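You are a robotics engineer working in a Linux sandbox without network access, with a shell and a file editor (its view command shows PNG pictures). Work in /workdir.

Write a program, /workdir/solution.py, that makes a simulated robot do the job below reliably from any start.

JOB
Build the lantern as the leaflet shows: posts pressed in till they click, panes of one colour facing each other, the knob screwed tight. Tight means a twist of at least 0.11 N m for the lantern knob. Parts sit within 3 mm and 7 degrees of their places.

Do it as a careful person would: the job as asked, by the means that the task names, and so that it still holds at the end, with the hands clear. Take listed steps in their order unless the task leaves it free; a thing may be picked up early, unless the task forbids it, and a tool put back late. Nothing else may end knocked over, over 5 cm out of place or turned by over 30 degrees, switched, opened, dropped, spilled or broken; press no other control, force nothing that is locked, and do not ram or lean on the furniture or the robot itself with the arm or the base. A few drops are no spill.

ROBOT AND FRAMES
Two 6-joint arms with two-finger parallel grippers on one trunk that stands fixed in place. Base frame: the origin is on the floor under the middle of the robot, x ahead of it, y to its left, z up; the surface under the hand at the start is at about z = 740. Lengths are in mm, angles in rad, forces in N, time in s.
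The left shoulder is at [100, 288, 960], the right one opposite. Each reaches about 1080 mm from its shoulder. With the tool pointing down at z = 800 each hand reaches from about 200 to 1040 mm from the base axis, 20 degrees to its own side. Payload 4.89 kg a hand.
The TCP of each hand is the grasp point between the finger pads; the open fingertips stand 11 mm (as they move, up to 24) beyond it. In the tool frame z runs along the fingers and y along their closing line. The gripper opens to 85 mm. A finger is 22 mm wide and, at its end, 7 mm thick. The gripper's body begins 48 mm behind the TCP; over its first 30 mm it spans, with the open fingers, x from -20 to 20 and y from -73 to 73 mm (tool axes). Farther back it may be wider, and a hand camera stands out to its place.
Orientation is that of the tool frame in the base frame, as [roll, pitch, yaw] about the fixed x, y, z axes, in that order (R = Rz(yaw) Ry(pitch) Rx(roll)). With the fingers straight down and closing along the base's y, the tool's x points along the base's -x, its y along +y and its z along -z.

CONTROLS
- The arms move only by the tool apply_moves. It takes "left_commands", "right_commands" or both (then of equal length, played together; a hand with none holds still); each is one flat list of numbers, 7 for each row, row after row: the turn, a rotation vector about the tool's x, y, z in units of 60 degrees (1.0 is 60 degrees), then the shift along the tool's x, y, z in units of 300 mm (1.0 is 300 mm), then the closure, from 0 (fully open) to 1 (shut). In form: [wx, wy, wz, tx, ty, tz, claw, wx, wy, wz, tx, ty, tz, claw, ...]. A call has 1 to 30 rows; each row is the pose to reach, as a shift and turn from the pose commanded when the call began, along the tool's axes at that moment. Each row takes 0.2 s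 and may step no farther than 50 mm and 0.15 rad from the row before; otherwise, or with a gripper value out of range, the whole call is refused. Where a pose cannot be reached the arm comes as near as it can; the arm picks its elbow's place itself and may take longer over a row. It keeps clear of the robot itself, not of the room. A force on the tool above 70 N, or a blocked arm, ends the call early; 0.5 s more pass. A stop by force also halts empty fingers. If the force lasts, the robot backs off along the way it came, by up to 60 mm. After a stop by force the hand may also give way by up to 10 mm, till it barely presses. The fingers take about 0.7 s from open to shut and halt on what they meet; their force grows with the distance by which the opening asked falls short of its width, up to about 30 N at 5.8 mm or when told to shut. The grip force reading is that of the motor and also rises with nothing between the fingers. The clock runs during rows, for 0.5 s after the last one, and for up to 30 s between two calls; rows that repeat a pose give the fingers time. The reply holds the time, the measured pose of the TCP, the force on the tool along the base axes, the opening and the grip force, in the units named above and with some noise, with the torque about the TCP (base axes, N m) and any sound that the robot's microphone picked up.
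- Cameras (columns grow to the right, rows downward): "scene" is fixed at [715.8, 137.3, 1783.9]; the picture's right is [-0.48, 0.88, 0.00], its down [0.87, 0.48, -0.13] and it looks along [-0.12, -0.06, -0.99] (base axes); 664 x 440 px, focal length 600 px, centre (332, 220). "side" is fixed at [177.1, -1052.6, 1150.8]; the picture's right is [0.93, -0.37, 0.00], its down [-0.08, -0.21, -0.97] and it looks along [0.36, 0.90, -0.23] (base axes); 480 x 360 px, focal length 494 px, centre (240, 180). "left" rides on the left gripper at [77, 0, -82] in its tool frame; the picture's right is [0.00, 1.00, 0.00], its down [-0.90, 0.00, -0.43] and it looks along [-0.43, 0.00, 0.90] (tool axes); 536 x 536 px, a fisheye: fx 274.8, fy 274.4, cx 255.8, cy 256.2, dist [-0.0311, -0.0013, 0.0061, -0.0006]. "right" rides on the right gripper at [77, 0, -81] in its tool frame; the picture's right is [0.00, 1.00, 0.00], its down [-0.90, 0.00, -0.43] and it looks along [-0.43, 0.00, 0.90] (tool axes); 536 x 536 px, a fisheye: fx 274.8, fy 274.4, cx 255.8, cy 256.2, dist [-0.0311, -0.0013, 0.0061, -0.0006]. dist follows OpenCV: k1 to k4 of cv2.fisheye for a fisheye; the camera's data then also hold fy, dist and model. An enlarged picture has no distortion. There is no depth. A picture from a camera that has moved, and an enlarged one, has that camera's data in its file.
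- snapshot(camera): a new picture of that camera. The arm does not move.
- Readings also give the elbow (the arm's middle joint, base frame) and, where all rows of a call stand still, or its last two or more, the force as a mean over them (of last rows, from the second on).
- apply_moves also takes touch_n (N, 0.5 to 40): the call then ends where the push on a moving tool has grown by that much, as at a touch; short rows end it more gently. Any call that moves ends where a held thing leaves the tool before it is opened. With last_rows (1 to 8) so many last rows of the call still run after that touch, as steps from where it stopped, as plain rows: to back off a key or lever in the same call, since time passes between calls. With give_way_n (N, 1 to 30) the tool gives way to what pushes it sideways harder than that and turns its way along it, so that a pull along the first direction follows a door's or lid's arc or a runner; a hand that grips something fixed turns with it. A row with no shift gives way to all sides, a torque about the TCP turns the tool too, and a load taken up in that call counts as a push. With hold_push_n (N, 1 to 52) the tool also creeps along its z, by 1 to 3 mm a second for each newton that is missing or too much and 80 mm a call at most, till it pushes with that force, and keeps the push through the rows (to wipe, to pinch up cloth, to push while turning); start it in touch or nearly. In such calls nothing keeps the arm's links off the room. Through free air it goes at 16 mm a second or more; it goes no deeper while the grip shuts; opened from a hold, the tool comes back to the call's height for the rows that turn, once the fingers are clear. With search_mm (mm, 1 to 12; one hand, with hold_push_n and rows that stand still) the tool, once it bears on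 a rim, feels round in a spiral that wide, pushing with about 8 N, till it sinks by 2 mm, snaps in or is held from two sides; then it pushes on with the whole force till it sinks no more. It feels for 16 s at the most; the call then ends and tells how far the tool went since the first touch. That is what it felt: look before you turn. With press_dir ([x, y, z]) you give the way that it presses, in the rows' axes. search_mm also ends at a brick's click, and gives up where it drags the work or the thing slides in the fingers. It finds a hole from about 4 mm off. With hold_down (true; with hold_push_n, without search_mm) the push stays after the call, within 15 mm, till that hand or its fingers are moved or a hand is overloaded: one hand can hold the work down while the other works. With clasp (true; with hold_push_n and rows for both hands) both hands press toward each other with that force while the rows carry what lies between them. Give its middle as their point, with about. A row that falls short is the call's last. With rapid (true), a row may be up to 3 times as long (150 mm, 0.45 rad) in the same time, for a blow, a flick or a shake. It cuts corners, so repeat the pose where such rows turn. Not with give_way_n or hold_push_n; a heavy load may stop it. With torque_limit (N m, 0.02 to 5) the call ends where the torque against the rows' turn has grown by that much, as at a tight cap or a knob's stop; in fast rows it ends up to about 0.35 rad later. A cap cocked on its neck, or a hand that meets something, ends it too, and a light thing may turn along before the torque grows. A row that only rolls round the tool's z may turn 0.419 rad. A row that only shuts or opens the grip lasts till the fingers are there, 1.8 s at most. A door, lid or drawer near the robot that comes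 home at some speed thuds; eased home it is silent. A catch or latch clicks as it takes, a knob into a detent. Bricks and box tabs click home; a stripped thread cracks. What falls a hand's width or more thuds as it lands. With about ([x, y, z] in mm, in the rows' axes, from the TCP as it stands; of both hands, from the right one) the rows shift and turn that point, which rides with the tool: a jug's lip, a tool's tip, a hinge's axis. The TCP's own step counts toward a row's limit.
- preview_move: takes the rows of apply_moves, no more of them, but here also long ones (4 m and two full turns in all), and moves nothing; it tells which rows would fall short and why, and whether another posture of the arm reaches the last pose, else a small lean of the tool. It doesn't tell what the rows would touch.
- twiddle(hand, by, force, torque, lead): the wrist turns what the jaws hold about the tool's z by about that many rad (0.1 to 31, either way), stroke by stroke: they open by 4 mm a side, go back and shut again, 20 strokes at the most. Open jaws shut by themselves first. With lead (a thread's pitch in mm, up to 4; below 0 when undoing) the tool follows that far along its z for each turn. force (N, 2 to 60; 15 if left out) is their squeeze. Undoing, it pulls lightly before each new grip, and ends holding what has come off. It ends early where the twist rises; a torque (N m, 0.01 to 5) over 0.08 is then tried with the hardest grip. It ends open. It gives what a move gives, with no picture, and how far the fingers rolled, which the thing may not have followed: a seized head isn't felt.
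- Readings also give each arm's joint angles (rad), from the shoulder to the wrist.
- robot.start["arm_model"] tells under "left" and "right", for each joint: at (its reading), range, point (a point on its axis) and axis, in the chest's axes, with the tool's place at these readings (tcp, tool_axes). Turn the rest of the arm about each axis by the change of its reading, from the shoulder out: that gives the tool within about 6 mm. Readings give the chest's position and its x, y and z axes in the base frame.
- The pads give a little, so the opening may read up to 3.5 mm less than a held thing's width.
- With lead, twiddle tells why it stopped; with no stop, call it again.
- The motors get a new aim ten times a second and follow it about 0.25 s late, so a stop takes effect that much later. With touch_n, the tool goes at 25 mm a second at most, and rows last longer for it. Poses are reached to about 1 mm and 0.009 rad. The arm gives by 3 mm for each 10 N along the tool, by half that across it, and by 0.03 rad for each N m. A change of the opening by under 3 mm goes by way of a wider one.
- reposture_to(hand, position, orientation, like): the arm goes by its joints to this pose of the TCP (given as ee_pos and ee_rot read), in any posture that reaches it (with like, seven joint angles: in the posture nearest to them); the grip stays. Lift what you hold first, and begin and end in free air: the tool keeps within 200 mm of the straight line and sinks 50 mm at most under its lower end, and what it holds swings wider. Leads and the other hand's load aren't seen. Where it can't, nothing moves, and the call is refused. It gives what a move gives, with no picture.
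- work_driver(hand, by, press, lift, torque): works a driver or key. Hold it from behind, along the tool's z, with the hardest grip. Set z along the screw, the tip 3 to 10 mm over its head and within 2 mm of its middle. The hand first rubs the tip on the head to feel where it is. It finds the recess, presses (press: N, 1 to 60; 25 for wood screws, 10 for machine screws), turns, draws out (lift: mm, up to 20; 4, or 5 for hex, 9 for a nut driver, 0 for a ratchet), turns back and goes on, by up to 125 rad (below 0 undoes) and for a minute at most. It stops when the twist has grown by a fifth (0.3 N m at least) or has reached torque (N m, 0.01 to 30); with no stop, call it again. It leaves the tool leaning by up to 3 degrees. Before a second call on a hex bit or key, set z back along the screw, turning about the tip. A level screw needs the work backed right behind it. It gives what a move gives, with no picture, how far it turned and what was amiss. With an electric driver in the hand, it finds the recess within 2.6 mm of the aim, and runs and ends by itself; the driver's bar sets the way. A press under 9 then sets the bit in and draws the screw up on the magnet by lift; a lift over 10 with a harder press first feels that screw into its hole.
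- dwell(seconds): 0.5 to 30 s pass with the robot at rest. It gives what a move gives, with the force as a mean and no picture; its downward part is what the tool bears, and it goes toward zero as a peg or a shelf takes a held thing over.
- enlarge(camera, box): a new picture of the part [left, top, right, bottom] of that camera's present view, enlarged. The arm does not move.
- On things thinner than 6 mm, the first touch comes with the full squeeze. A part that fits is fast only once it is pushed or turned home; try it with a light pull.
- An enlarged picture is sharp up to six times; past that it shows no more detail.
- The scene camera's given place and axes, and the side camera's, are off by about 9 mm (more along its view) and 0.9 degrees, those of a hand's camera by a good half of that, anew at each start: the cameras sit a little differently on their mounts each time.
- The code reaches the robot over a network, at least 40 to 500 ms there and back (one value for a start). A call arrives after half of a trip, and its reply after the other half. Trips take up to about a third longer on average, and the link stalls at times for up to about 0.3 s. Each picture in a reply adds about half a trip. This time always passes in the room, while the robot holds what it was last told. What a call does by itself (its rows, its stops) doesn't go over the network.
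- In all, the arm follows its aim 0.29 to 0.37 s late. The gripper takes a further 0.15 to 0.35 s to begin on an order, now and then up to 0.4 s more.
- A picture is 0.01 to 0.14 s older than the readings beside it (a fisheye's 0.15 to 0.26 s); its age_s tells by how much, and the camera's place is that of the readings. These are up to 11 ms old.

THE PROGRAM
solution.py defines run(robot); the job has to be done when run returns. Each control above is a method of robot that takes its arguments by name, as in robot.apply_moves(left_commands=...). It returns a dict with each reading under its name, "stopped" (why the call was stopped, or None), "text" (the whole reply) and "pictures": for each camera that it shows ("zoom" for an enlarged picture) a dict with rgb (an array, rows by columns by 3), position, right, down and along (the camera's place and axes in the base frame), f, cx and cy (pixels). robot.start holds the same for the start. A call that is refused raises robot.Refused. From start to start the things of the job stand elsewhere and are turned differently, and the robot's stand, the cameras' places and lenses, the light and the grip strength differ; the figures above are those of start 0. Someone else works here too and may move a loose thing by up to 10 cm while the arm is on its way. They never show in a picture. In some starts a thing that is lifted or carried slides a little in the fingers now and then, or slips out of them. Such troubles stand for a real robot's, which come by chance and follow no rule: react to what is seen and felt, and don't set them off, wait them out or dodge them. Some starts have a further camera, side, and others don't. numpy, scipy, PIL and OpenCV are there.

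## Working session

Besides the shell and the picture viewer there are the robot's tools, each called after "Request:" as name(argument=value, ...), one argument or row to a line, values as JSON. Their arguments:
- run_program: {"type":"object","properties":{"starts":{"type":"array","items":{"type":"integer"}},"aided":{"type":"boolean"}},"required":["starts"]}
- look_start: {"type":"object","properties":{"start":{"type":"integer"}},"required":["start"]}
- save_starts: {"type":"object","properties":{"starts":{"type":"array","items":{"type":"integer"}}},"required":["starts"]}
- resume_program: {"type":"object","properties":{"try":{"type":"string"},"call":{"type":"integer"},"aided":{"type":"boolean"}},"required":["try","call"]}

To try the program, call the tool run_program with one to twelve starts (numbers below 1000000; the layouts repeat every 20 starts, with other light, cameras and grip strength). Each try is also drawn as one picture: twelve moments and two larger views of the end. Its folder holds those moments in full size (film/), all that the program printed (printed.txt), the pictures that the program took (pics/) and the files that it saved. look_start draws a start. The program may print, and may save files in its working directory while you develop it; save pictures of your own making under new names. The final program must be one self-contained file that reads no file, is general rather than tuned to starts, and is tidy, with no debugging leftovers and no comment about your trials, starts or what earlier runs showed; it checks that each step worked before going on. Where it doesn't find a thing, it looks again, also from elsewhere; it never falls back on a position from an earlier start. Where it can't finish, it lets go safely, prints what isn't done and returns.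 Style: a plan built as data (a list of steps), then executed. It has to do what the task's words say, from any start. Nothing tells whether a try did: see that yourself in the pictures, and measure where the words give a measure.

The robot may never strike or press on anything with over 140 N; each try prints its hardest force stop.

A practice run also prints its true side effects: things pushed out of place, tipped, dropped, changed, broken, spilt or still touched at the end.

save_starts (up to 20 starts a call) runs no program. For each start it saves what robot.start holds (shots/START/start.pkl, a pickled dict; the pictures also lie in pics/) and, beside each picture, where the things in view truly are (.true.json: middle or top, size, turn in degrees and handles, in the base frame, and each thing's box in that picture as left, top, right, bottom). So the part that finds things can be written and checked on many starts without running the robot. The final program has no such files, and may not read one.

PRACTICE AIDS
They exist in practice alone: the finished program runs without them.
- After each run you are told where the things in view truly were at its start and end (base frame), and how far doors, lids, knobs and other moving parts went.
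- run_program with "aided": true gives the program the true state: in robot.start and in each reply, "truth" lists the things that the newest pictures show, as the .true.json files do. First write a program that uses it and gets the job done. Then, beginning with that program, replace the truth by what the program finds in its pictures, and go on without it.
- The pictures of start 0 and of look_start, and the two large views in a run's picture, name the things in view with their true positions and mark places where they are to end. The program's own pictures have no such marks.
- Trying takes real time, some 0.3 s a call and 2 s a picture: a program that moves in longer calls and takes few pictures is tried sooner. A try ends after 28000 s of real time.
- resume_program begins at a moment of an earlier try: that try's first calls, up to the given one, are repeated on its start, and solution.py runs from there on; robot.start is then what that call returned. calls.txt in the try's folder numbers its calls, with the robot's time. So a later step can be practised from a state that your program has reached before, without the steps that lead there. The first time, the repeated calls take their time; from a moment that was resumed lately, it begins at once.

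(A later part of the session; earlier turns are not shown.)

```bash
cd /workdir && cat w/mk.sh && cat w/ed.py && wc -l src/*.py && cat src/a_geometry.py src/b_models.py
```

```text
#!/bin/bash
cd /workdir; cat src/[a-g]_*.py > w/final.py
if [ "$1" = final ]; then cp w/final.py solution.py; else cat w/final.py $1 w/devtail.py > solution.py; fi
python3 -c "import solution" && wc -l w/final.py
def sub(f,a,b,n=1):
    f='/workdir/src/'+{'a':'a_geometry','b':'b_models','c':'c_vision','d':'d_hand','e':'e_builder','f':'f_rescue','g':'g_plan'}[f]+'.py'
    s=open(f).read(); assert s.count(a)>=1,(f,a); assert n==0 or s.count(a)==1,('many',a); open(f,'w').write(s.replace(a,b))
def between(f,a,b,new):
    f='/workdir/src/'+{'a':'a_geometry','b':'b_models','c':'c_vision','d':'d_hand','e':'e_builder','f':'f_rescue','g':'g_plan'}[f]+'.py'
    s=open(f).read(); i=s.index(a); j=s.index(b,i+1) if b else len(s); open(f,'w').write(s[:i]+new+s[j:])
  131 src/a_geometry.py
  221 src/b_models.py
  217 src/c_vision.py
  173 src/d_hand.py
  504 src/e_builder.py
  259 src/f_rescue.py
   56 src/g_plan.py
 1561 total
"""Builds the candle lantern with the two hand cameras, touch and the microphone.

Each part is found by matching a model of its outline to the pictures. The hand looks before it grips,
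measures how the part sits in the fingers, lowers it by touch and looks again to check the result.
Lengths are in mm, angles in rad, forces in N.
"""
import copy
from dataclasses import dataclass
from functools import lru_cache
from itertools import product

import cv2
import numpy as np
from scipy.ndimage import gaussian_filter1d, map_coordinates
from scipy.spatial import ConvexHull
from scipy.spatial.transform import Rotation

UP = np.array([0.0, 0.0, 1.0])
QUARTER = np.pi / 2
TABLE = 740.0   # height of the table top
HOVER = 50.0    # gap under a carried part, more than it can slide in the fingers
THREAD = 6.0    # how far the knob screws down its stud
PITCH = 1.0     # of that thread
TIGHT = 0.11    # the least twist that the knob needs, N m
REST = 5        # rows of standing still before a picture
TRIES = 4       # of each step
PAD = 13.0      # from the TCP on to the middle of the pads' front half
APPROACH = 40.0  # the straight way along the fingers to a fallen part
WRIST = 242.0   # from the TCP back to the middle of the wrist
STRETCH = 795.0  # the most that an arm is extended, from shoulder to wrist
# x and sideways distance of a hand that looks over the table; they are used in pairs
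LOOKOUTS = (((480, 70), (680, 240)), ((500, 260), (670, 50)), ((400, 170), (590, 150)))
# yaw, sideways offset and height of a hand that looks at the base to tune its camera
CALIBRATION_VIEWS = ((0, 0, 290), (0, 120, 200), (-1.3, 0, 190), (0, 0, 160), (1.3, 0, 220))


class Trouble(Exception):
    """Something did not go as planned."""


class Lost(Trouble):
    """A part is neither in the fingers nor known to stand anywhere."""

    def __init__(self, part, how):
        super().__init__(f"the {part.name} {how}")
        self.part = part


# ---------------------------------------------------------------- geometry

def turn(vector):
    return cv2.Rodrigues(np.array(vector, float))[0]


def turn_of(matrix):
    return Rotation.from_matrix(matrix).as_rotvec()


def spin(yaw):
    return turn([0, 0, yaw])


def pointing_down(yaw):
    return spin(yaw) @ np.diag([-1.0, 1.0, -1.0])


def nearest(angle, period, wanted=0.0):
    """The angle nearest to the wanted one that differs from the given one by whole periods."""
    return wanted + (angle - wanted + period / 2) % period - period / 2


def apart(a, b):
    return float(np.hypot(a[0] - b[0], a[1] - b[1]))


class Pose:
    """A rigid placement: position p and rotation R."""

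    def __init__(self, p=(0, 0, 0), R=None):
        self.p = np.array(p, float)
        self.R = np.eye(3) if R is None else R

    def __call__(self, points):
        return np.asarray(points, float) @ self.R.T + self.p

    def __mul__(self, other):
        return Pose(self(other.p), self.R @ other.R)

    def inverse(self):
        return Pose(-self.p @ self.R, self.R.T)

    def shifted(self, by):
        return Pose(self.p + by, self.R)

    def at_height(self, z):
        return Pose([self.p[0], self.p[1], z], self.R)

    def nudged(self, x, pivot=(0, 0, 0)):
        """Shifted by x[:3] and turned by x[3:] about the pivot, all in its own axes."""
        R = turn(x[3:6])
        return self * Pose(x[:3] + pivot - R @ pivot, R)

    @property
    def yaw(self):
        return float(np.arctan2(-self.R[0, 1], self.R[1, 1]))

    @property
    def tilt(self):
        return float(np.arccos(np.clip(self.R[2, 2], -1, 1)))


def waypoints(start, goal, step):
    """Poses on the straight way to the goal, at most a step apart. The yaw never passes through a half turn."""
    swing = goal.yaw - start.yaw
    lean = turn_of((spin(swing) @ start.R).T @ goal.R)
    count = int(max(np.linalg.norm(goal.p - start.p) / step, (abs(swing) + np.linalg.norm(lean)) / 0.13)) + 1
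    return [Pose(start.p + (goal.p - start.p) * t, spin(swing * t) @ start.R @ turn(lean * t))
            for t in np.arange(1, count + 1) / count]


def box(x, y, z):
    """Corners or grid points of a box; each argument is a half size or the values along that axis."""
    axes = ((-v, v) if np.isscalar(v) else v for v in (x, y, z))
    return np.stack(np.meshgrid(*axes, indexing="ij"), -1).reshape(-1, 3).astype(float)


def drum(radius, z):
    angles = np.arange(12) * np.pi / 6
    return np.array([[radius * np.cos(a), radius * np.sin(a), c] for a in angles for c in z])


# ---------------------------------------------------------------- outlines of the parts

# Colour measures from white-balanced red, green, blue and their sum: about 1 on the part, 0 around it.
TINTS = {
    "wood": lambda r, g, b, s: ((r - b) / s - 0.04) / 0.13,
    "brass": lambda r, g, b, s: ((g - b) / s - 0.11) / 0.12,
    "orange": lambda r, g, b, s: ((r - g) / s - 0.11) / 0.10,
    "rosy": lambda r, g, b, s: ((r - 1.6 * g + 0.6 * b) / s - 0.025) / 0.07,
    "green": lambda r, g, b, s: (g - r) / s / 0.12,
    "glass": lambda r, g, b, s: np.maximum(((r - g) / s - 0.11) / 0.07, (g - r) / s / 0.08),
    "dark": lambda r, g, b, s: (0.75 - 1.5 * r + 0.5 * b) / 0.4,
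    "light": lambda r, g, b, s: (r + g) / 0.4,
}
# An edge shows only if the face beside it is seen at the right slant (sine of the viewing angle).
TOP, FOOT, BACK, FRONT = (-1.0, 0.12), (0.25, 1.0), (-1.0, 0.05), (0.05, 1.0)
STEEP, SHALLOW = (-0.707, 0.12), (-1.0, -0.707)


@dataclass
class Edge:
    """Points along an edge, with its direction and the way from the part to its surroundings."""
    points: np.ndarray
    along: np.ndarray
    outward: np.ndarray
    tint: str
    slant: tuple
    front: np.ndarray = None

    def placed(self, pose):
        front = None if self.front is None else pose.R @ self.front
        return Edge(pose(self.points), self.along @ pose.R.T, self.outward @ pose.R.T, self.tint, self.slant, front)


def line(a, b, outward, tint, slant, front=None):
    a, b = np.array(a, float), np.array(b, float)
    length = np.linalg.norm(b - a)
    count = max(4, int(length / 4))
    points = a + np.outer((np.arange(count) + 0.5) / count, b - a)
    return [Edge(points, np.tile((b - a) / length, (count, 1)), np.tile(np.array(outward, float), (count, 1)),
                 tint, slant, front)]


def circle(radius, z, tint, slant):
    angles = np.linspace(0, 2 * np.pi, max(20, int(2.5 * radius)), endpoint=False)
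    outward = np.c_[np.cos(angles), np.sin(angles), 0 * angles]
    return [Edge(outward * radius + z * UP, np.cross(UP, outward), outward, tint, slant)]


def rectangle(half_x, half_y, z, tint, slant, hole=False):
    edges = []
    for k, (out, span) in enumerate([(half_x, half_y), (half_y, half_x)] * 2):
        span -= min(0.25 * span, 2.0)
        side = line([out, -span, z], [out, span, z], [-1 if hole else 1, 0, 0], tint, slant)
        edges += placed(side, Pose(R=spin(k * QUARTER)))
    return edges


def uprights(half_x, half_y, low, high, tint):
    edges = []
    for x in (-1, 1):
        for y in (-1, 1):
            ends = [x * half_x, y * half_y, low], [x * half_x, y * half_y, high]
            edges += line(*ends, [x, 0, 0], tint, BACK, np.array([0.0, y, 0]))
            edges += line(*ends, [0, y, 0], tint, BACK, np.array([x, 0.0, 0]))
    return edges


def placed(edges, pose):
    return [edge.placed(pose) for edge in edges]


def block(half_x, half_y, low, high, tint, hole=False):
    return rectangle(half_x, half_y, high, tint, TOP, hole) + rectangle(half_x, half_y, low, tint, FOOT, hole)


def cylinder(radius, low, high, tint):
    return circle(radius, high, tint, TOP) + circle(radius, low, tint, FOOT)


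def pin(low, high):
    return circle(3, low + 0.2, "brass", FOOT) + circle(3, high - 2.0, "brass", TOP)


def spots(radius, z, count=8):
    angles = np.arange(count) * 2 * np.pi / count
    return np.c_[radius * np.cos(angles), radius * np.sin(angles), np.full(count, z)]


def silhouette(corners, tint):
    """The edges of a convex solid; each shows where one of its faces is turned to the camera and the other away."""
    hull, edges = ConvexHull(corners), []
    for face, neighbours, normal in zip(hull.simplices, hull.neighbors, hull.equations[:, :3]):
        for k, other in enumerate(hull.equations[neighbours, :3]):
            if normal @ other < 0.999:
                edges += line(*corners[np.delete(face, k)], normal, tint, BACK, other)
    return edges


def pane_outline(tint):
    edges = uprights(43.5, 1.5, 25, 95, tint)
    for side in (-1, 1):
        edges += line([-40, 1.5 * side, 98], [40, 1.5 * side, 98], [0, side, 0], tint, (-1.0, 0.3))
        for x, z, slant in ((43.5, 96, STEEP), (41.5, 98, SHALLOW)):
            edges += line([side * x, -0.7, z], [side * x, 0.7, z], [side, 0, 0], tint, slant)
    return edges


# ---------------------------------------------------------------- the parts

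@dataclass(eq=False)
class Part:
    """A part in its own frame: the origin is the middle of its underside, z is up, the fingers close along y."""
    name: str
    edges: list
    solid: np.ndarray
    period: float            # the least turn that maps it onto itself, 0 if it is round
    grip: float = 0.0        # height of the grasp point
    width: float = 0.0       # between the shut fingers
    opening: float = 0.0     # of the fingers on the way in and out
    entry: float = 0.0       # how deep it goes into its seat
    push: float = 6.0        # force with which it is seated
    bar: float = 0.0         # sideways offset of the grasp point
    swivel: float = 0.004    # how far it may turn between the fingers
    rack: "Part" = None      # where it stands at the start, if not on the table
    foot: float = 0.0        # height of its underside in that rack
    lean: float = 0.0        # how far it may lean there
    slack: float = 2.0       # how far above its place it may seem to be when it is home
    proof: float = 0.4       # the share of its outline that must show when it sits in its place
    held_edges: list = None  # what the camera sees of it in the fingers, if not its outline
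    clicks: bool = False
    patches: tuple = ()      # (points, colour measure, its value there), to tell it from similar outlines

    @property
    def height(self):
        return self.solid[:, 2].max()

    @property
    def turns(self):
        """Turns about its axis that map it onto itself."""
        return np.arange(0, 6.28, self.period or np.pi / 6)

    @property
    def middle(self):
        return self.height / 2 * UP

    @property
    def seen_edge_on(self):
        return self.held_edges == []


SLOTS = (-69, -23, 23, 69)
BASE = Part("base", rectangle(64.9, 64.9, 25.7, "wood", TOP) + cylinder(29, 25.7, 31, "dark"),
            box(65, 65, (0, 26)), QUARTER, patches=[(spots(14, 26), "wood", 1), (spots(45, 26, 4), "wood", 1)])
POST_RACK = Part("post holder", block(90, 22, 0, 7, "wood"), box(90, 22, (0, 17)), np.pi,
                 patches=[([[x, 0, z] for x in SLOTS for z in (30, 60, 90)], "dark", 1)])
PANE_RACK = Part("pane holder", block(90, 52, 0, 25, "wood"), box(90, 52, (0, 25)), np.pi,
                 patches=[([[x, y, 70] for x in SLOTS for y in (-25, 0, 25)], "glass", 1)])
SLOT_RIMS = {rack: [edge for x in SLOTS for edge in placed(rectangle(*size, "dark", (-1.0, 1.0)), Pose([x, 0, 0]))]
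             for rack, size in ((POST_RACK, (5.7, 5.7, 17)), (PANE_RACK, (2, 44, 25)))}
DISH = Part("dish", cylinder(24.8, 0.3, 16, "brass"), drum(25, (0, 16)), 0,
            grip=27, width=50, opening=66, entry=5, push=5, patches=[(spots(14, 10), "brass", 1)])
CANDLE = Part("candle", circle(20, 48.5, "brass", STEEP) + circle(18.5, 50, "brass", SHALLOW)
              + circle(20, 0.5, "brass", FOOT), drum(20, (0, 59)), 0,
              grip=38, width=40, opening=58, entry=12, push=5, slack=4, patches=[(spots(12, 50), "brass", 1)])
CANDLE.held_edges = CANDLE.edges + circle(20, 0.5, "light", FOOT)
SHAFT = uprights(8, 8, 12, 106, "dark") + pin(110, 119)
POST = Part("post", SHAFT + rectangle(8, 8, 10, "dark", FOOT), box(8, 8, (0, 119)), QUARTER,
            grip=76, width=16, opening=34, entry=10, push=15, rack=POST_RACK, foot=7, proof=0.55, clicks=True,
            held_edges=SHAFT + rectangle(5.2, 5.2, 1.5, "dark", FOOT))
ORANGE, GREEN = (Part(f"{tint} pane", pane_outline(tint), box(43.5, 1.5, (0, 98)), np.pi,
                      grip=68, width=3, opening=20, entry=100, push=8, rack=PANE_RACK, foot=5, lean=0.03,
                      slack=55, proof=0.3, held_edges=[]) for tint in ("orange", "green"))
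FRAME = Part("frame", block(65, 65, 0, 13, "wood") + block(30.5, 30.5, 0, 13, "wood", hole=True),
             box(65, 65, (0, 13)), QUARTER,
             grip=24.5, width=34.3, opening=52, entry=9, push=8, bar=47.75,
             patches=[(spots(12, 6), "wood", 0), (spots(48, 13, 4), "wood", 1)])
HOOD = Part("hood", rectangle(42, 42, 11, "dark", BACK) + rectangle(42, 42, 8, "dark", FRONT) + pin(46, 58),
            np.r_[box(42, 42, (0, 11)), drum(16, (46, 58))], QUARTER,
            grip=52, width=32, opening=50, entry=8, push=8, swivel=0.08, patches=[(spots(30, 14), "dark", 1)])
KNOB = Part("knob", circle(13.5, 24, "brass", TOP) + circle(9, 0.5, "brass", (0.5, 1.0))
            + circle(13.5, 12.5, "brass", (0.25, 0.45)), drum(13.5, (0, 28)), 0,
            grip=32.5, width=27, opening=45, entry=2, push=4, slack=1.5, patches=[(spots(7, 20), "brass", 1)])
LOOSE_PARTS = (DISH, CANDLE, POST, ORANGE, GREEN, FRAME, HOOD, KNOB)
KINDS = (FRAME, HOOD, POST_RACK, PANE_RACK, CANDLE, DISH, KNOB)  # what lies on the table, the plainest to see first


@dataclass
class Tumble:
    """How to recognise and take a part that has fallen over."""
    edges: list     # its outline from any side
    patches: list
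    lies: list      # (turn about x, turn about y, height of its middle) in which it may come to rest
    holds: list     # (x, z, the tool's lean about y) for the middle of the pads
    openings: list  # (opening of the fingers, angles by which they first lift its edge or right it about its foot)
    alike: list     # the parts that have its colour


TUMBLES = {
    POST: Tumble(silhouette(box(8, 8, (10, 109)), "dark"),
                 [(box([0], [0], range(4, 106, 8)), "dark", 1), (box([0], [0], (114, 116)), "brass", 1)],
                 [(0, 0, 63), (0, 0.25, 66), (0, 1.3, 24), (0, 1.57, 8), (0, 1.57, 32), (0, 1.85, 24)],
                 [(x, z, lean) for z in (25, 45, 70, 95)
                  for x, lean in ((0, 0), (0, 0.8), (10, 0.8), (6, 0.95), (6, 1.57))],
                 [(32, 0, 0), (23, 0, 0)], [POST, HOOD]),
    CANDLE: Tumble(silhouette(drum(20.3, (0.5, 49.5)), "brass"),
                   [(box(8, 8, (10, 40)), "brass", 1), (box([0], [0], [56]), "brass", 0)],
                   [(0, 0, 29.5), (0, 1.57, 20)], [(0, 32, 0.8), (0, 28, 1.57)], [(58, 0, 0)], [DISH, KNOB]),
    KNOB: Tumble(silhouette(drum(13.7, (13, 24)), "brass") + silhouette(drum(9.2, (0, 10)), "brass")
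                 + silhouette(drum(3.2, (0, 0.5)), "dark"), [(box(4, 4, (5, 22)), "brass", 1)],
                 [(0, 0, 14), (0, 1.57, 13.5), (0, 3.14, 14)], [(5, 19, 0.8), (0, 18, 1.57), (5, 10, 2.36)],
                 [(43, 0, 0)], [DISH, CANDLE]),
}
for pane, tint in ((ORANGE, "rosy"), (GREEN, "green")):
    TUMBLES[pane] = Tumble(
        silhouette(pane.solid, tint), [(box((-33, 0, 33), [0], (30, 60, 90)), tint, 1)],
        [(0, 0, 54), (0, 0.24, 63), (0.27, 0, 70), (0.54, 0, 65), (1.05, 0, 50), (1.25, 0, 17), (1.57, 0, 26)],
        [(0, 80, 0), (0, 88, 0), *product((38, 42), (32, 35, 55), (0.65, 0.8)),
         *product([33], range(14, 85, 4), [1.57])],
        [(12, 0, 0), (32, 0.6, 0), (20, 0, 0.3)], [pane])
```

```bash
cd /workdir && cat src/c_vision.py src/d_hand.py
```

```text
# ---------------------------------------------------------------- vision

def camera_pose(picture):
    u, _, v = np.linalg.svd(np.array([picture[key] for key in ("right", "down", "along")]).T)
    return Pose(picture["position"], u @ v)


def pixels(lens, points):
    """Pixel coordinates of points given in the camera's frame."""
    x, y, z = np.moveaxis(points, -1, 0)
    if lens.get("dist") is None:
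        scale = 1 / np.maximum(z, 1.0)
    else:
        radius = np.hypot(x, y) + 1e-9
        angle = np.arctan2(radius, z)
        scale = angle * (1 + sum(k * angle ** (2 * i + 2) for i, k in enumerate(lens["dist"]))) / radius
    return np.stack([lens["cx"] + lens["f"] * x * scale, lens["cy"] + lens.get("fy", lens["f"]) * y * scale], -1)


class View:
    """A picture with the camera's pose, its colour measures and the regions that are hidden."""

    def __init__(self, picture, camera, white):
        self.lens, self.camera = picture, camera
        self.rgb = (picture["rgb"] / white).astype(np.float32)
        self.clear = np.zeros(self.rgb.shape[:2], np.uint8)
        self.clear[3:-3, 3:-3] = 1
        if picture.get("dist") is not None:
            rows, columns = np.indices(self.clear.shape)
            self.clear[np.hypot(columns - picture["cx"], rows - picture["cy"]) > 280] = 0
        self.tints = {}

    def tint(self, name):
        if name not in self.tints:
            r, g, b = cv2.split(cv2.GaussianBlur(self.rgb, (0, 0), 0.6))
            self.tints[name] = TINTS[name](r, g, b, r + g + b + 0.2)
        return self.tints[name]

    def project(self, points):
        return pixels(self.lens, self.camera.inverse()(points))

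    def without(self, solids):
        """The same view with the regions covered by these convex solids (world points) marked hidden."""
        view = copy.copy(self)
        view.clear = self.clear.copy()
        for corners in solids:
            hull = cv2.convexHull(np.clip(self.project(corners), -9000, 9000).astype(np.int32))
            cv2.fillConvexPoly(view.clear, hull, 0)
        return view

    def shows(self, uv):
        return map_coordinates(self.clear, [uv[..., 1], uv[..., 0]], order=0) > 0

    def sample(self, tint, points):
        """The colour measure, between 0 and 1, at those of the world points that are in view."""
        uv = self.project(points)
        return np.clip(map_coordinates(self.tint(tint), uv[self.shows(uv)].T[::-1], order=1), 0, 1)

    def flat(self, image, xs, ys, z):
        """The image resampled on a level grid at height z, and where that grid is in view."""
        uv = self.project(np.stack([*np.meshgrid(xs, ys, indexing="ij"), np.full((len(xs), len(ys)), z)], -1))
        uv = uv.astype(np.float32)
        return cv2.remap(image, uv, None, cv2.INTER_LINEAR), cv2.remap(self.clear, uv, None, cv2.INTER_NEAREST)


def candidates(views, edges, centre, radius, yaws, cell, count=3):
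    """The likeliest upright poses of an outline within the radius round the centre, best first."""
    pad = int(max(np.hypot(*edge.points[:, :2].T).max() for edge in edges) / cell) + 4
    steps = np.arange(-int(radius / cell) - pad, int(radius / cell) + pad + 1) * cell
    xs, ys, size = centre[0] + steps, centre[1] + steps, len(steps) - 2 * pad
    slopes, scores = {}, np.zeros((len(yaws), size, size), np.float32)
    for edge in edges:
        for point, outward in list(zip(edge.points, edge.outward))[::2]:
            key = edge.tint, round(point[2] / cell)
            if key not in slopes:
                levels = [view.flat(np.clip(view.tint(edge.tint), 0, 1), xs, ys, centre[2] + point[2])
                          for view in views]
                slopes[key] = -sum(np.array(np.gradient(cv2.GaussianBlur(level, (0, 0), 1.0))) * seen
                                   for level, seen in levels)
            for score, yaw in zip(scores, yaws):
                c, s = np.cos(yaw), np.sin(yaw)
                i, j = (pad + round(v / cell) for v in (c * point[0] - s * point[1], s * point[0] + c * point[1]))
                normal = c * outward[0] - s * outward[1], s * outward[0] + c * outward[1]
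                for slope, share in zip(slopes[key], normal):
                    score += np.float32(share) * slope[i:i + size, j:j + size]
    best, found = scores.max(0), []
    for _ in range(count):
        i, j = np.unravel_index(best.argmax(), best.shape)
        found.append(Pose([xs[pad + i], ys[pad + j], centre[2]], spin(yaws[scores[:, i, j].argmax()])))
        cv2.circle(best, (int(j), int(i)), 6, -1.0, -1)
    return found


def match(view, edges, pose, reach):
    """Looks across each visible edge point for the colour step; pose is the part's in the camera's frame.

    Gives the points, the steps' pixels, the normals in mm per pixel, and the steps' strengths.
    """
    eye, rows = pose.inverse().p, [(np.zeros((0, 3)), np.zeros((0, 2)), np.zeros((0, 2)), np.zeros(0))]
    for tint in sorted({edge.tint for edge in edges}):
        shown = []
        for edge in (edge for edge in edges if edge.tint == tint):
            ray = eye - edge.points
            slant = (ray * edge.outward).sum(1) / np.linalg.norm(ray, axis=1)
            keep = (slant > edge.slant[0]) & (slant < edge.slant[1]) & (edge.front is None or ray @ edge.front > 0)
            shown.append(np.stack([edge.points, edge.along, edge.outward], 1)[keep])
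        points, along, outward = np.concatenate(shown).transpose(1, 0, 2)
        uv = pixels(view.lens, pose(points))
        tangent = pixels(view.lens, pose(points + 0.1 * along)) - uv
        tangent /= np.linalg.norm(tangent, axis=1, keepdims=True)
        normal = tangent[:, ::-1] * [1, -1]
        normal *= np.sign(((pixels(view.lens, pose(points + 0.1 * outward)) - uv) * normal).sum(1))[:, None]
        keep = view.shows(uv - 3 * normal) & view.shows(uv + 3 * normal)
        if not keep.any():
            continue
        points, uv, tangent, normal = points[keep], uv[keep], tangent[keep], normal[keep]
        scale = np.linalg.norm(eye - points, axis=1) / view.lens["f"]
        if view.lens.get("dist") is None:
            scale *= pose(points)[:, 2] / np.linalg.norm(eye - points, axis=1)
        span = np.maximum(reach / scale, 2.0)[:, None]
        offsets = np.arange(-int(span.max()) - 5, int(span.max()) + 5.1, 0.5)
        spots = uv[:, None, None] + offsets[:, None, None] * normal[:, None, None] \
            + np.arange(-1.5, 2)[:, None] * tangent[:, None, None]
        profile = map_coordinates(view.tint(tint), [spots[..., 1], spots[..., 0]], order=1, mode="nearest").mean(2)
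        drop = -9 * gaussian_filter1d(profile, 2.0, axis=1, order=1)
        peaks = (drop >= np.roll(drop, 1, 1)) & (drop >= np.roll(drop, -1, 1)) & (abs(offsets) <= span)
        merit = np.where(peaks, np.minimum(drop, 1.5) * (1 - 0.5 * (offsets / span) ** 2), 0)
        each, i = np.arange(len(uv)), np.clip(merit.argmax(1), 1, len(offsets) - 2)
        before, peak, after = drop[each, i - 1], drop[each, i], drop[each, i + 1]
        offset = offsets[i] + np.clip(0.25 * (before - after) / np.minimum(before - 2 * peak + after, -1e-6), -0.5, 0.5)
        strength = np.clip((peak - 0.1) / 0.3, 0, 1) * (merit[each, i] > 0)
        rows.append((points, uv + offset[:, None] * normal, normal * scale[:, None], strength))
    return [np.concatenate(column) for column in zip(*rows)]


def adjust(sights, poses_for, spread, reach):
    """Finds the numbers x, expected near 0 with the given spread, that lay the edges on the pictures.

    Each sight is a view with edges; poses_for(x) gives the pose of the edges in each view's camera frame.
    Also gives the share of the edge points that agree.
    """
    spread = np.array(spread, float)
    x, free, agreement = np.zeros(len(spread)), np.flatnonzero(spread), 0.0
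    for span in (reach, max(reach / 2, 1.0), max(reach / 4, 1.0), 1.0):
        matches = [match(view, edges, pose, span) for (view, edges), pose in zip(sights, poses_for(x))]

        def misses(x):
            return np.concatenate([((pixels(view.lens, pose(points)) - spots) * normals).sum(1) for
                                   (view, _), pose, (points, spots, normals, _) in zip(sights, poses_for(x), matches)])

        strength = np.concatenate([m[3] for m in matches])
        pixel = np.concatenate([np.linalg.norm(m[2], axis=1) for m in matches])
        start, miss = x.copy(), misses(x)
        slope = np.array([(misses(x + 1e-3 * spread * (np.arange(len(x)) == k)) - miss) / 1e-3 for k in free]).T
        for width in (span, span / 2, span / 3, span / 4):
            left = miss + slope @ ((x - start)[free] / spread[free])
            weight = strength / (1 + (left / np.maximum(width, 0.5 * pixel)) ** 2) ** 2 / 0.3 ** 2
            step = np.linalg.solve(slope.T * weight @ slope + np.eye(len(free)),
                                   -slope.T @ (weight * left) - x[free] / spread[free])
            x[free] += step * spread[free]
        closeness = np.exp(-0.5 * (misses(x) / np.maximum(0.4, 0.7 * pixel)) ** 2)
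        agreement = (strength * closeness).sum() / max(len(miss), 12)
    return x, float(agreement)


def fit(sights, guess, spread, reach=4.0, pivot=(0, 0, 0)):
    """The pose near the guess that fits the sights, and the share of the outline that agrees."""
    seen = [view.camera.inverse() * guess for view, _ in sights]
    x, agreement = adjust(sights, lambda x: [pose.nudged(x, pivot) for pose in seen], spread, reach)
    return guess.nudged(x, pivot), agreement


def colour_share(views, part, pose):
    """How well the part's patches show their colours if it has this pose, from 0 to 1."""
    shares = [np.concatenate([view.sample(tint, pose(points)) for view in views]) - wanted
              for points, tint, wanted in part.patches]
    return float(np.prod([min(1.0, 1.2 - abs(share.mean())) if len(share) else 0.7 for share in shares]))


def search(views, part, guess, radius, cell, any_turn=False, count=3):
    """Upright poses of the part round the guess, each with how well it explains the views, best first."""
    if not part.period:
        turns = np.zeros(1)
    elif any_turn:
        turns = np.arange(-part.period / 2, part.period / 2, 0.07)
    else:
        turns = np.zeros(1) if part is POST else np.arange(-3, 4) * 0.04
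    spread, found = [4, 4, 0, part.lean, 0, 0.05 if len(turns) > 1 else 0], []
    for view in views:
        for pose in candidates([view], part.edges, guess.p, radius, guess.yaw + turns, cell, count):
            if all(apart(pose.p, other.p) > cell for other, _ in found):
                pose, agreement = fit([(each, part.edges) for each in views], pose, spread, 3 if part.rack else 6)
                found.append((pose, agreement * colour_share(views, part, pose)))
    return sorted(found, key=lambda result: -result[1])


def search_fallen(views, part, centre, radius, known):
    """Poses of the part round the centre, standing or fallen, each with how well it explains the views, best first.

    The known solids are not mistaken for it.
    """
    tumble, masked, found = TUMBLES[part], [view.without(known) for view in views], []
    spread = [6, 6, 6, 0.12, 0.12, 0.12] if part.rack else [6, 6, 0, 0, 0, 0.2]
    shifts = box(range(-12, 13, 4), range(-6, 7, 3), [0]) if part is POST else np.zeros((1, 3))
    for roll, pitch, height in tumble.lies:
        lie = Pose(R=turn([roll, pitch, 0])) * Pose(-part.middle)
        edges = placed(tumble.edges, lie)
        for spot, yaw in product(candidates(masked, edges, [*centre[:2], TABLE + height], radius,
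                                            np.arange(0, 6.28, 0.1), 3.0, 4), (0, np.pi)[:1 + (pitch > 1)]):
            pose = max((spot * Pose(shift, spin(yaw)) for shift in shifts),
                       key=lambda pose: colour_share(views, tumble, pose * lie) - 0.005 * apart(pose.p, spot.p))
            for reach in (8, 3):
                pose, agreement = fit([(view, edges) for view in views], pose, spread, reach)
            found.append((pose * lie, agreement * colour_share(views, tumble, pose * lie)))
    return sorted(found, key=lambda result: -result[1])


# ---------------------------------------------------------------- one arm with its camera

def gripper_solids(width):
    """Convex pieces of the gripper in the tool frame: first those that its camera sees, then the others."""
    tip = np.sqrt(57.15 ** 2 - (width / 2 - 5) ** 2) - 33.15
    seen = [box(20, 20, (-70, -47))]
    for side in (-1, 1):
        inner = side * width / 2
        seen.append(box(12, (inner, inner + side * 10), (tip + 1, tip - 40)))
        seen.append(np.r_[box(15, (inner + side * 4, inner + side * 26), (tip - 38, tip - 50)),
                          box(20, (side * 8, side * (56 + 0.2 * width)), (-65, -80))])
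    return seen, [box((-54, -20), 13, (-82, -120)), box((65, 98), 13, (-79, -115)), drum(39, (-100, -200)),
                  drum(65, (-200, -300))]


@lru_cache
def gripper_faces(width):
    seen, unseen = gripper_solids(width)
    return [np.unique(ConvexHull(solid).equations.round(4), axis=0) for solid in seen + unseen]


def clearance(tool, opening, obstacles):
    """The least gap between the gripper in this pose and the points of obstacles."""
    points = tool.inverse()(obstacles)
    points = points[np.hypot(points[:, 0], points[:, 1]) < 130]
    gaps = [(points @ faces[:, :3].T + faces[:, 3]).max(1) for faces in gripper_faces(opening)]
    return float(np.min(gaps, initial=99.0))


class Hand:
    def __init__(self, robot, side):
        self.robot, self.side, self.sign = robot, side, 1 if side == "left" else -1
        self.sounds = ""
        self.read(robot.start)
        self.start = self.tool.p
        self.shoulder = np.add(robot.start["chest position"], robot.start["arm_model"][side]["point"][0])
        self.aim, self.doubt, self.opening = self.tool, np.full(3, 0.5), 85.0
        self.lens = robot.start["pictures"][side]
        self.mount = self.tool.inverse() * camera_pose(self.lens)
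        self.correction = Pose()
        first = View(self.lens, camera_pose(self.lens), 1.0)
        colours, seen = first.flat(first.rgb, np.arange(330, 760, 8.0), np.arange(-450, 450, 8.0), TABLE)
        colours = colours[seen > 0]
        self.white = np.median(colours[colours.sum(1) > 0.8 * np.median(colours.sum(1))], axis=0)
        self.load, self.hold, self.source = None, None, None  # the part held, its pose in the tool, where it was

    def read(self, reply):
        def reading(name):
            return np.array(reply[f"{self.side}_{name}"], float)

        self.tool = Pose(reading("ee_pos"), Rotation.from_euler("xyz", reading("ee_rot")).as_matrix())
        self.width, self.torque = float(reading("gripper_width")), reading("ft_torque")
        self.wrist = self.sign * reading("joint angles")[-1]
        self.stopped = reply.get("stopped")
        self.sounds += "".join(row for row in reply.get("text", "").splitlines() if row.startswith("heard"))

    def play(self, poses, **options):
        """Runs one call through the poses and keeps track of the commanded pose, to which rows refer."""
        back, rows = self.aim.inverse(), []
        for pose in poses:
            step = back * pose
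            rows += [*turn_of(step.R) / (np.pi / 3), *step.p / 300, 1 - self.opening / 85]
        path = [self.aim, *poses]
        self.read(self.robot.apply_moves(**{f"{self.side}_commands": [float(v) for v in rows]}, **options))
        end = poses[-1]
        if self.stopped or "hold_push_n" in options or np.linalg.norm(self.tool.p - end.p) > 6:
            self.resume(min(path[::-1], key=lambda pose: apart(pose.p, self.tool.p)))
        elif np.linalg.norm(end.p - self.aim.p) > 3:
            gain = self.doubt / (self.doubt + (0.25 if "touch_n" in options else 3.0))
            self.aim = Pose(end.p + gain * (self.tool.p - end.p), end.R @ turn(0.1 * turn_of(end.R.T @ self.tool.R)))
            self.doubt = (1 - gain) * self.doubt + 0.02
        else:
            self.aim = end

    def resume(self, expected):
        """After a call that ended by itself, takes the commanded pose from the expected and the measured one."""
        if apart(expected.p, self.tool.p) < 3 and np.linalg.norm(turn_of(expected.R.T @ self.tool.R)) < 0.03:
            self.aim, self.doubt = expected.at_height(self.tool.p[2]), self.doubt + [0.1, 0.1, 4.0]
        else:
            self.aim, self.doubt = self.tool, np.full(3, 4.0)

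    def follow(self, legs, rest=0, **options):
        """Moves straight through each (pose, mm per row) in turn, then rests for so many rows."""
        poses, here = [], self.aim
        for goal, step in legs:
            poses += waypoints(here, goal, step)
            here = goal
        poses += [here] * rest
        while poses:
            size = len(poses) if len(poses) <= 30 else min(30, len(poses) - rest - 1)
            if np.linalg.norm(poses[0].p - self.aim.p) > 49.5:
                raise Trouble(f"the {self.side} hand fell short of its path")
            self.play(poses[:size], **options)
            poses = [] if self.stopped else poses[size:]
        if self.load and self.width < max(1.2, self.load.width - 5):
            part, self.load = self.load, None
            raise Lost(part, "slipped out of the fingers")
        if self.stopped and not options:
            raise Trouble(f"the {self.side} hand was stopped on its way")

    def feel(self, goal, force, rest=0):
        """Moves slowly to the goal; tells whether it touched something on the way."""
        self.follow([(goal, 5.0)], rest, touch_n=force)
        return bool(self.stopped)

    def grip(self, opening):
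        self.opening = opening
        self.play([self.aim])

    def close_on(self, part, hold, source):
        opening = self.opening
        self.grip(0)
        if not max(1.2, part.width - 4) < self.width < part.width + 2.5:
            self.grip(opening)
            raise Trouble(f"the fingers did not close on the {part.name}")
        self.load, self.hold, self.source = part, hold, source

    def roll(self, angle, step, **options):
        """Turns the tool about its own axis, clockwise as seen from behind."""
        count = int(abs(angle) / step) + 1
        self.play([self.aim * Pose(R=spin(angle * k / count)) for k in range(1, count + 1)], **options)

    def twist(self):
        """The torque that the wrist bears about the vertical, as a mean of some readings."""
        torques = []
        for _ in range(5):
            self.read(self.robot.dwell(seconds=0.5))
            torques.append(self.torque[2])
        return float(np.mean(torques))

    def look(self, points=None):
        """A view of these world points, enlarged, or else the camera's whole picture."""
        for _ in range(3):
            expected = self.tool * self.mount
            if points is None:
                picture = self.robot.snapshot(camera=self.side)["pictures"][self.side]
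            else:
                uv = np.clip(pixels(self.lens, (expected * self.correction).inverse()(points)), 0, 536)
                size = np.clip(np.ptp(uv, axis=0).max(), 60, 400)
                corner = np.clip((uv.min(0) + uv.max(0) - size) / 2, 0, 536 - size)
                window = [int(v) for v in (*corner, *(corner + size))]
                picture = self.robot.enlarge(camera=self.side, box=window)["pictures"]["zoom"]
            camera = camera_pose(picture)
            self.tool = camera * self.mount.inverse()
            if np.linalg.norm(camera.p - expected.p) < 0.35:
                break
        view = View(picture, camera * self.correction, self.white)
        return view.without([self.tool(solid) for solid in gripper_solids(self.width)[0]])

    def stretch(self, tool):
        """How far the arm is extended with the tool in this pose."""
        wrist = tool([0, 0, -WRIST]) - self.shoulder
        return float(np.hypot(np.sqrt(max(wrist[:2] @ wrist[:2] - 134 ** 2, 0)) - 100, wrist[2]))

    def wrist_joints(self, tool):
        """The middles of the wrist's joints with the tool in this pose; the last is the end of the forearm."""
        wrist = tool([0, 0, -WRIST])
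        bearing = np.arctan2(*(wrist - self.shoulder)[1::-1])
        left = spin(bearing + self.sign * np.arcsin(min(1, 134 / apart(wrist, self.shoulder))))[:, 1]
        link = np.cross(tool.R[:, 2], left)
        bend = wrist - 100 * link / np.linalg.norm(link)
        return np.array([wrist, bend, bend + 127 * self.sign * left])

    def within_reach(self, tool):
        """This pose, drawn level toward the shoulder as far as needed."""
        while self.stretch(tool) > STRETCH:
            tool = tool.shifted(0.01 * (self.shoulder - tool.p) * [1, 1, 0])
        return tool

    def easy_yaw(self, point):
        return 0.4 * np.arctan2(point[1] - self.shoulder[1], point[0] - self.shoulder[0])
```

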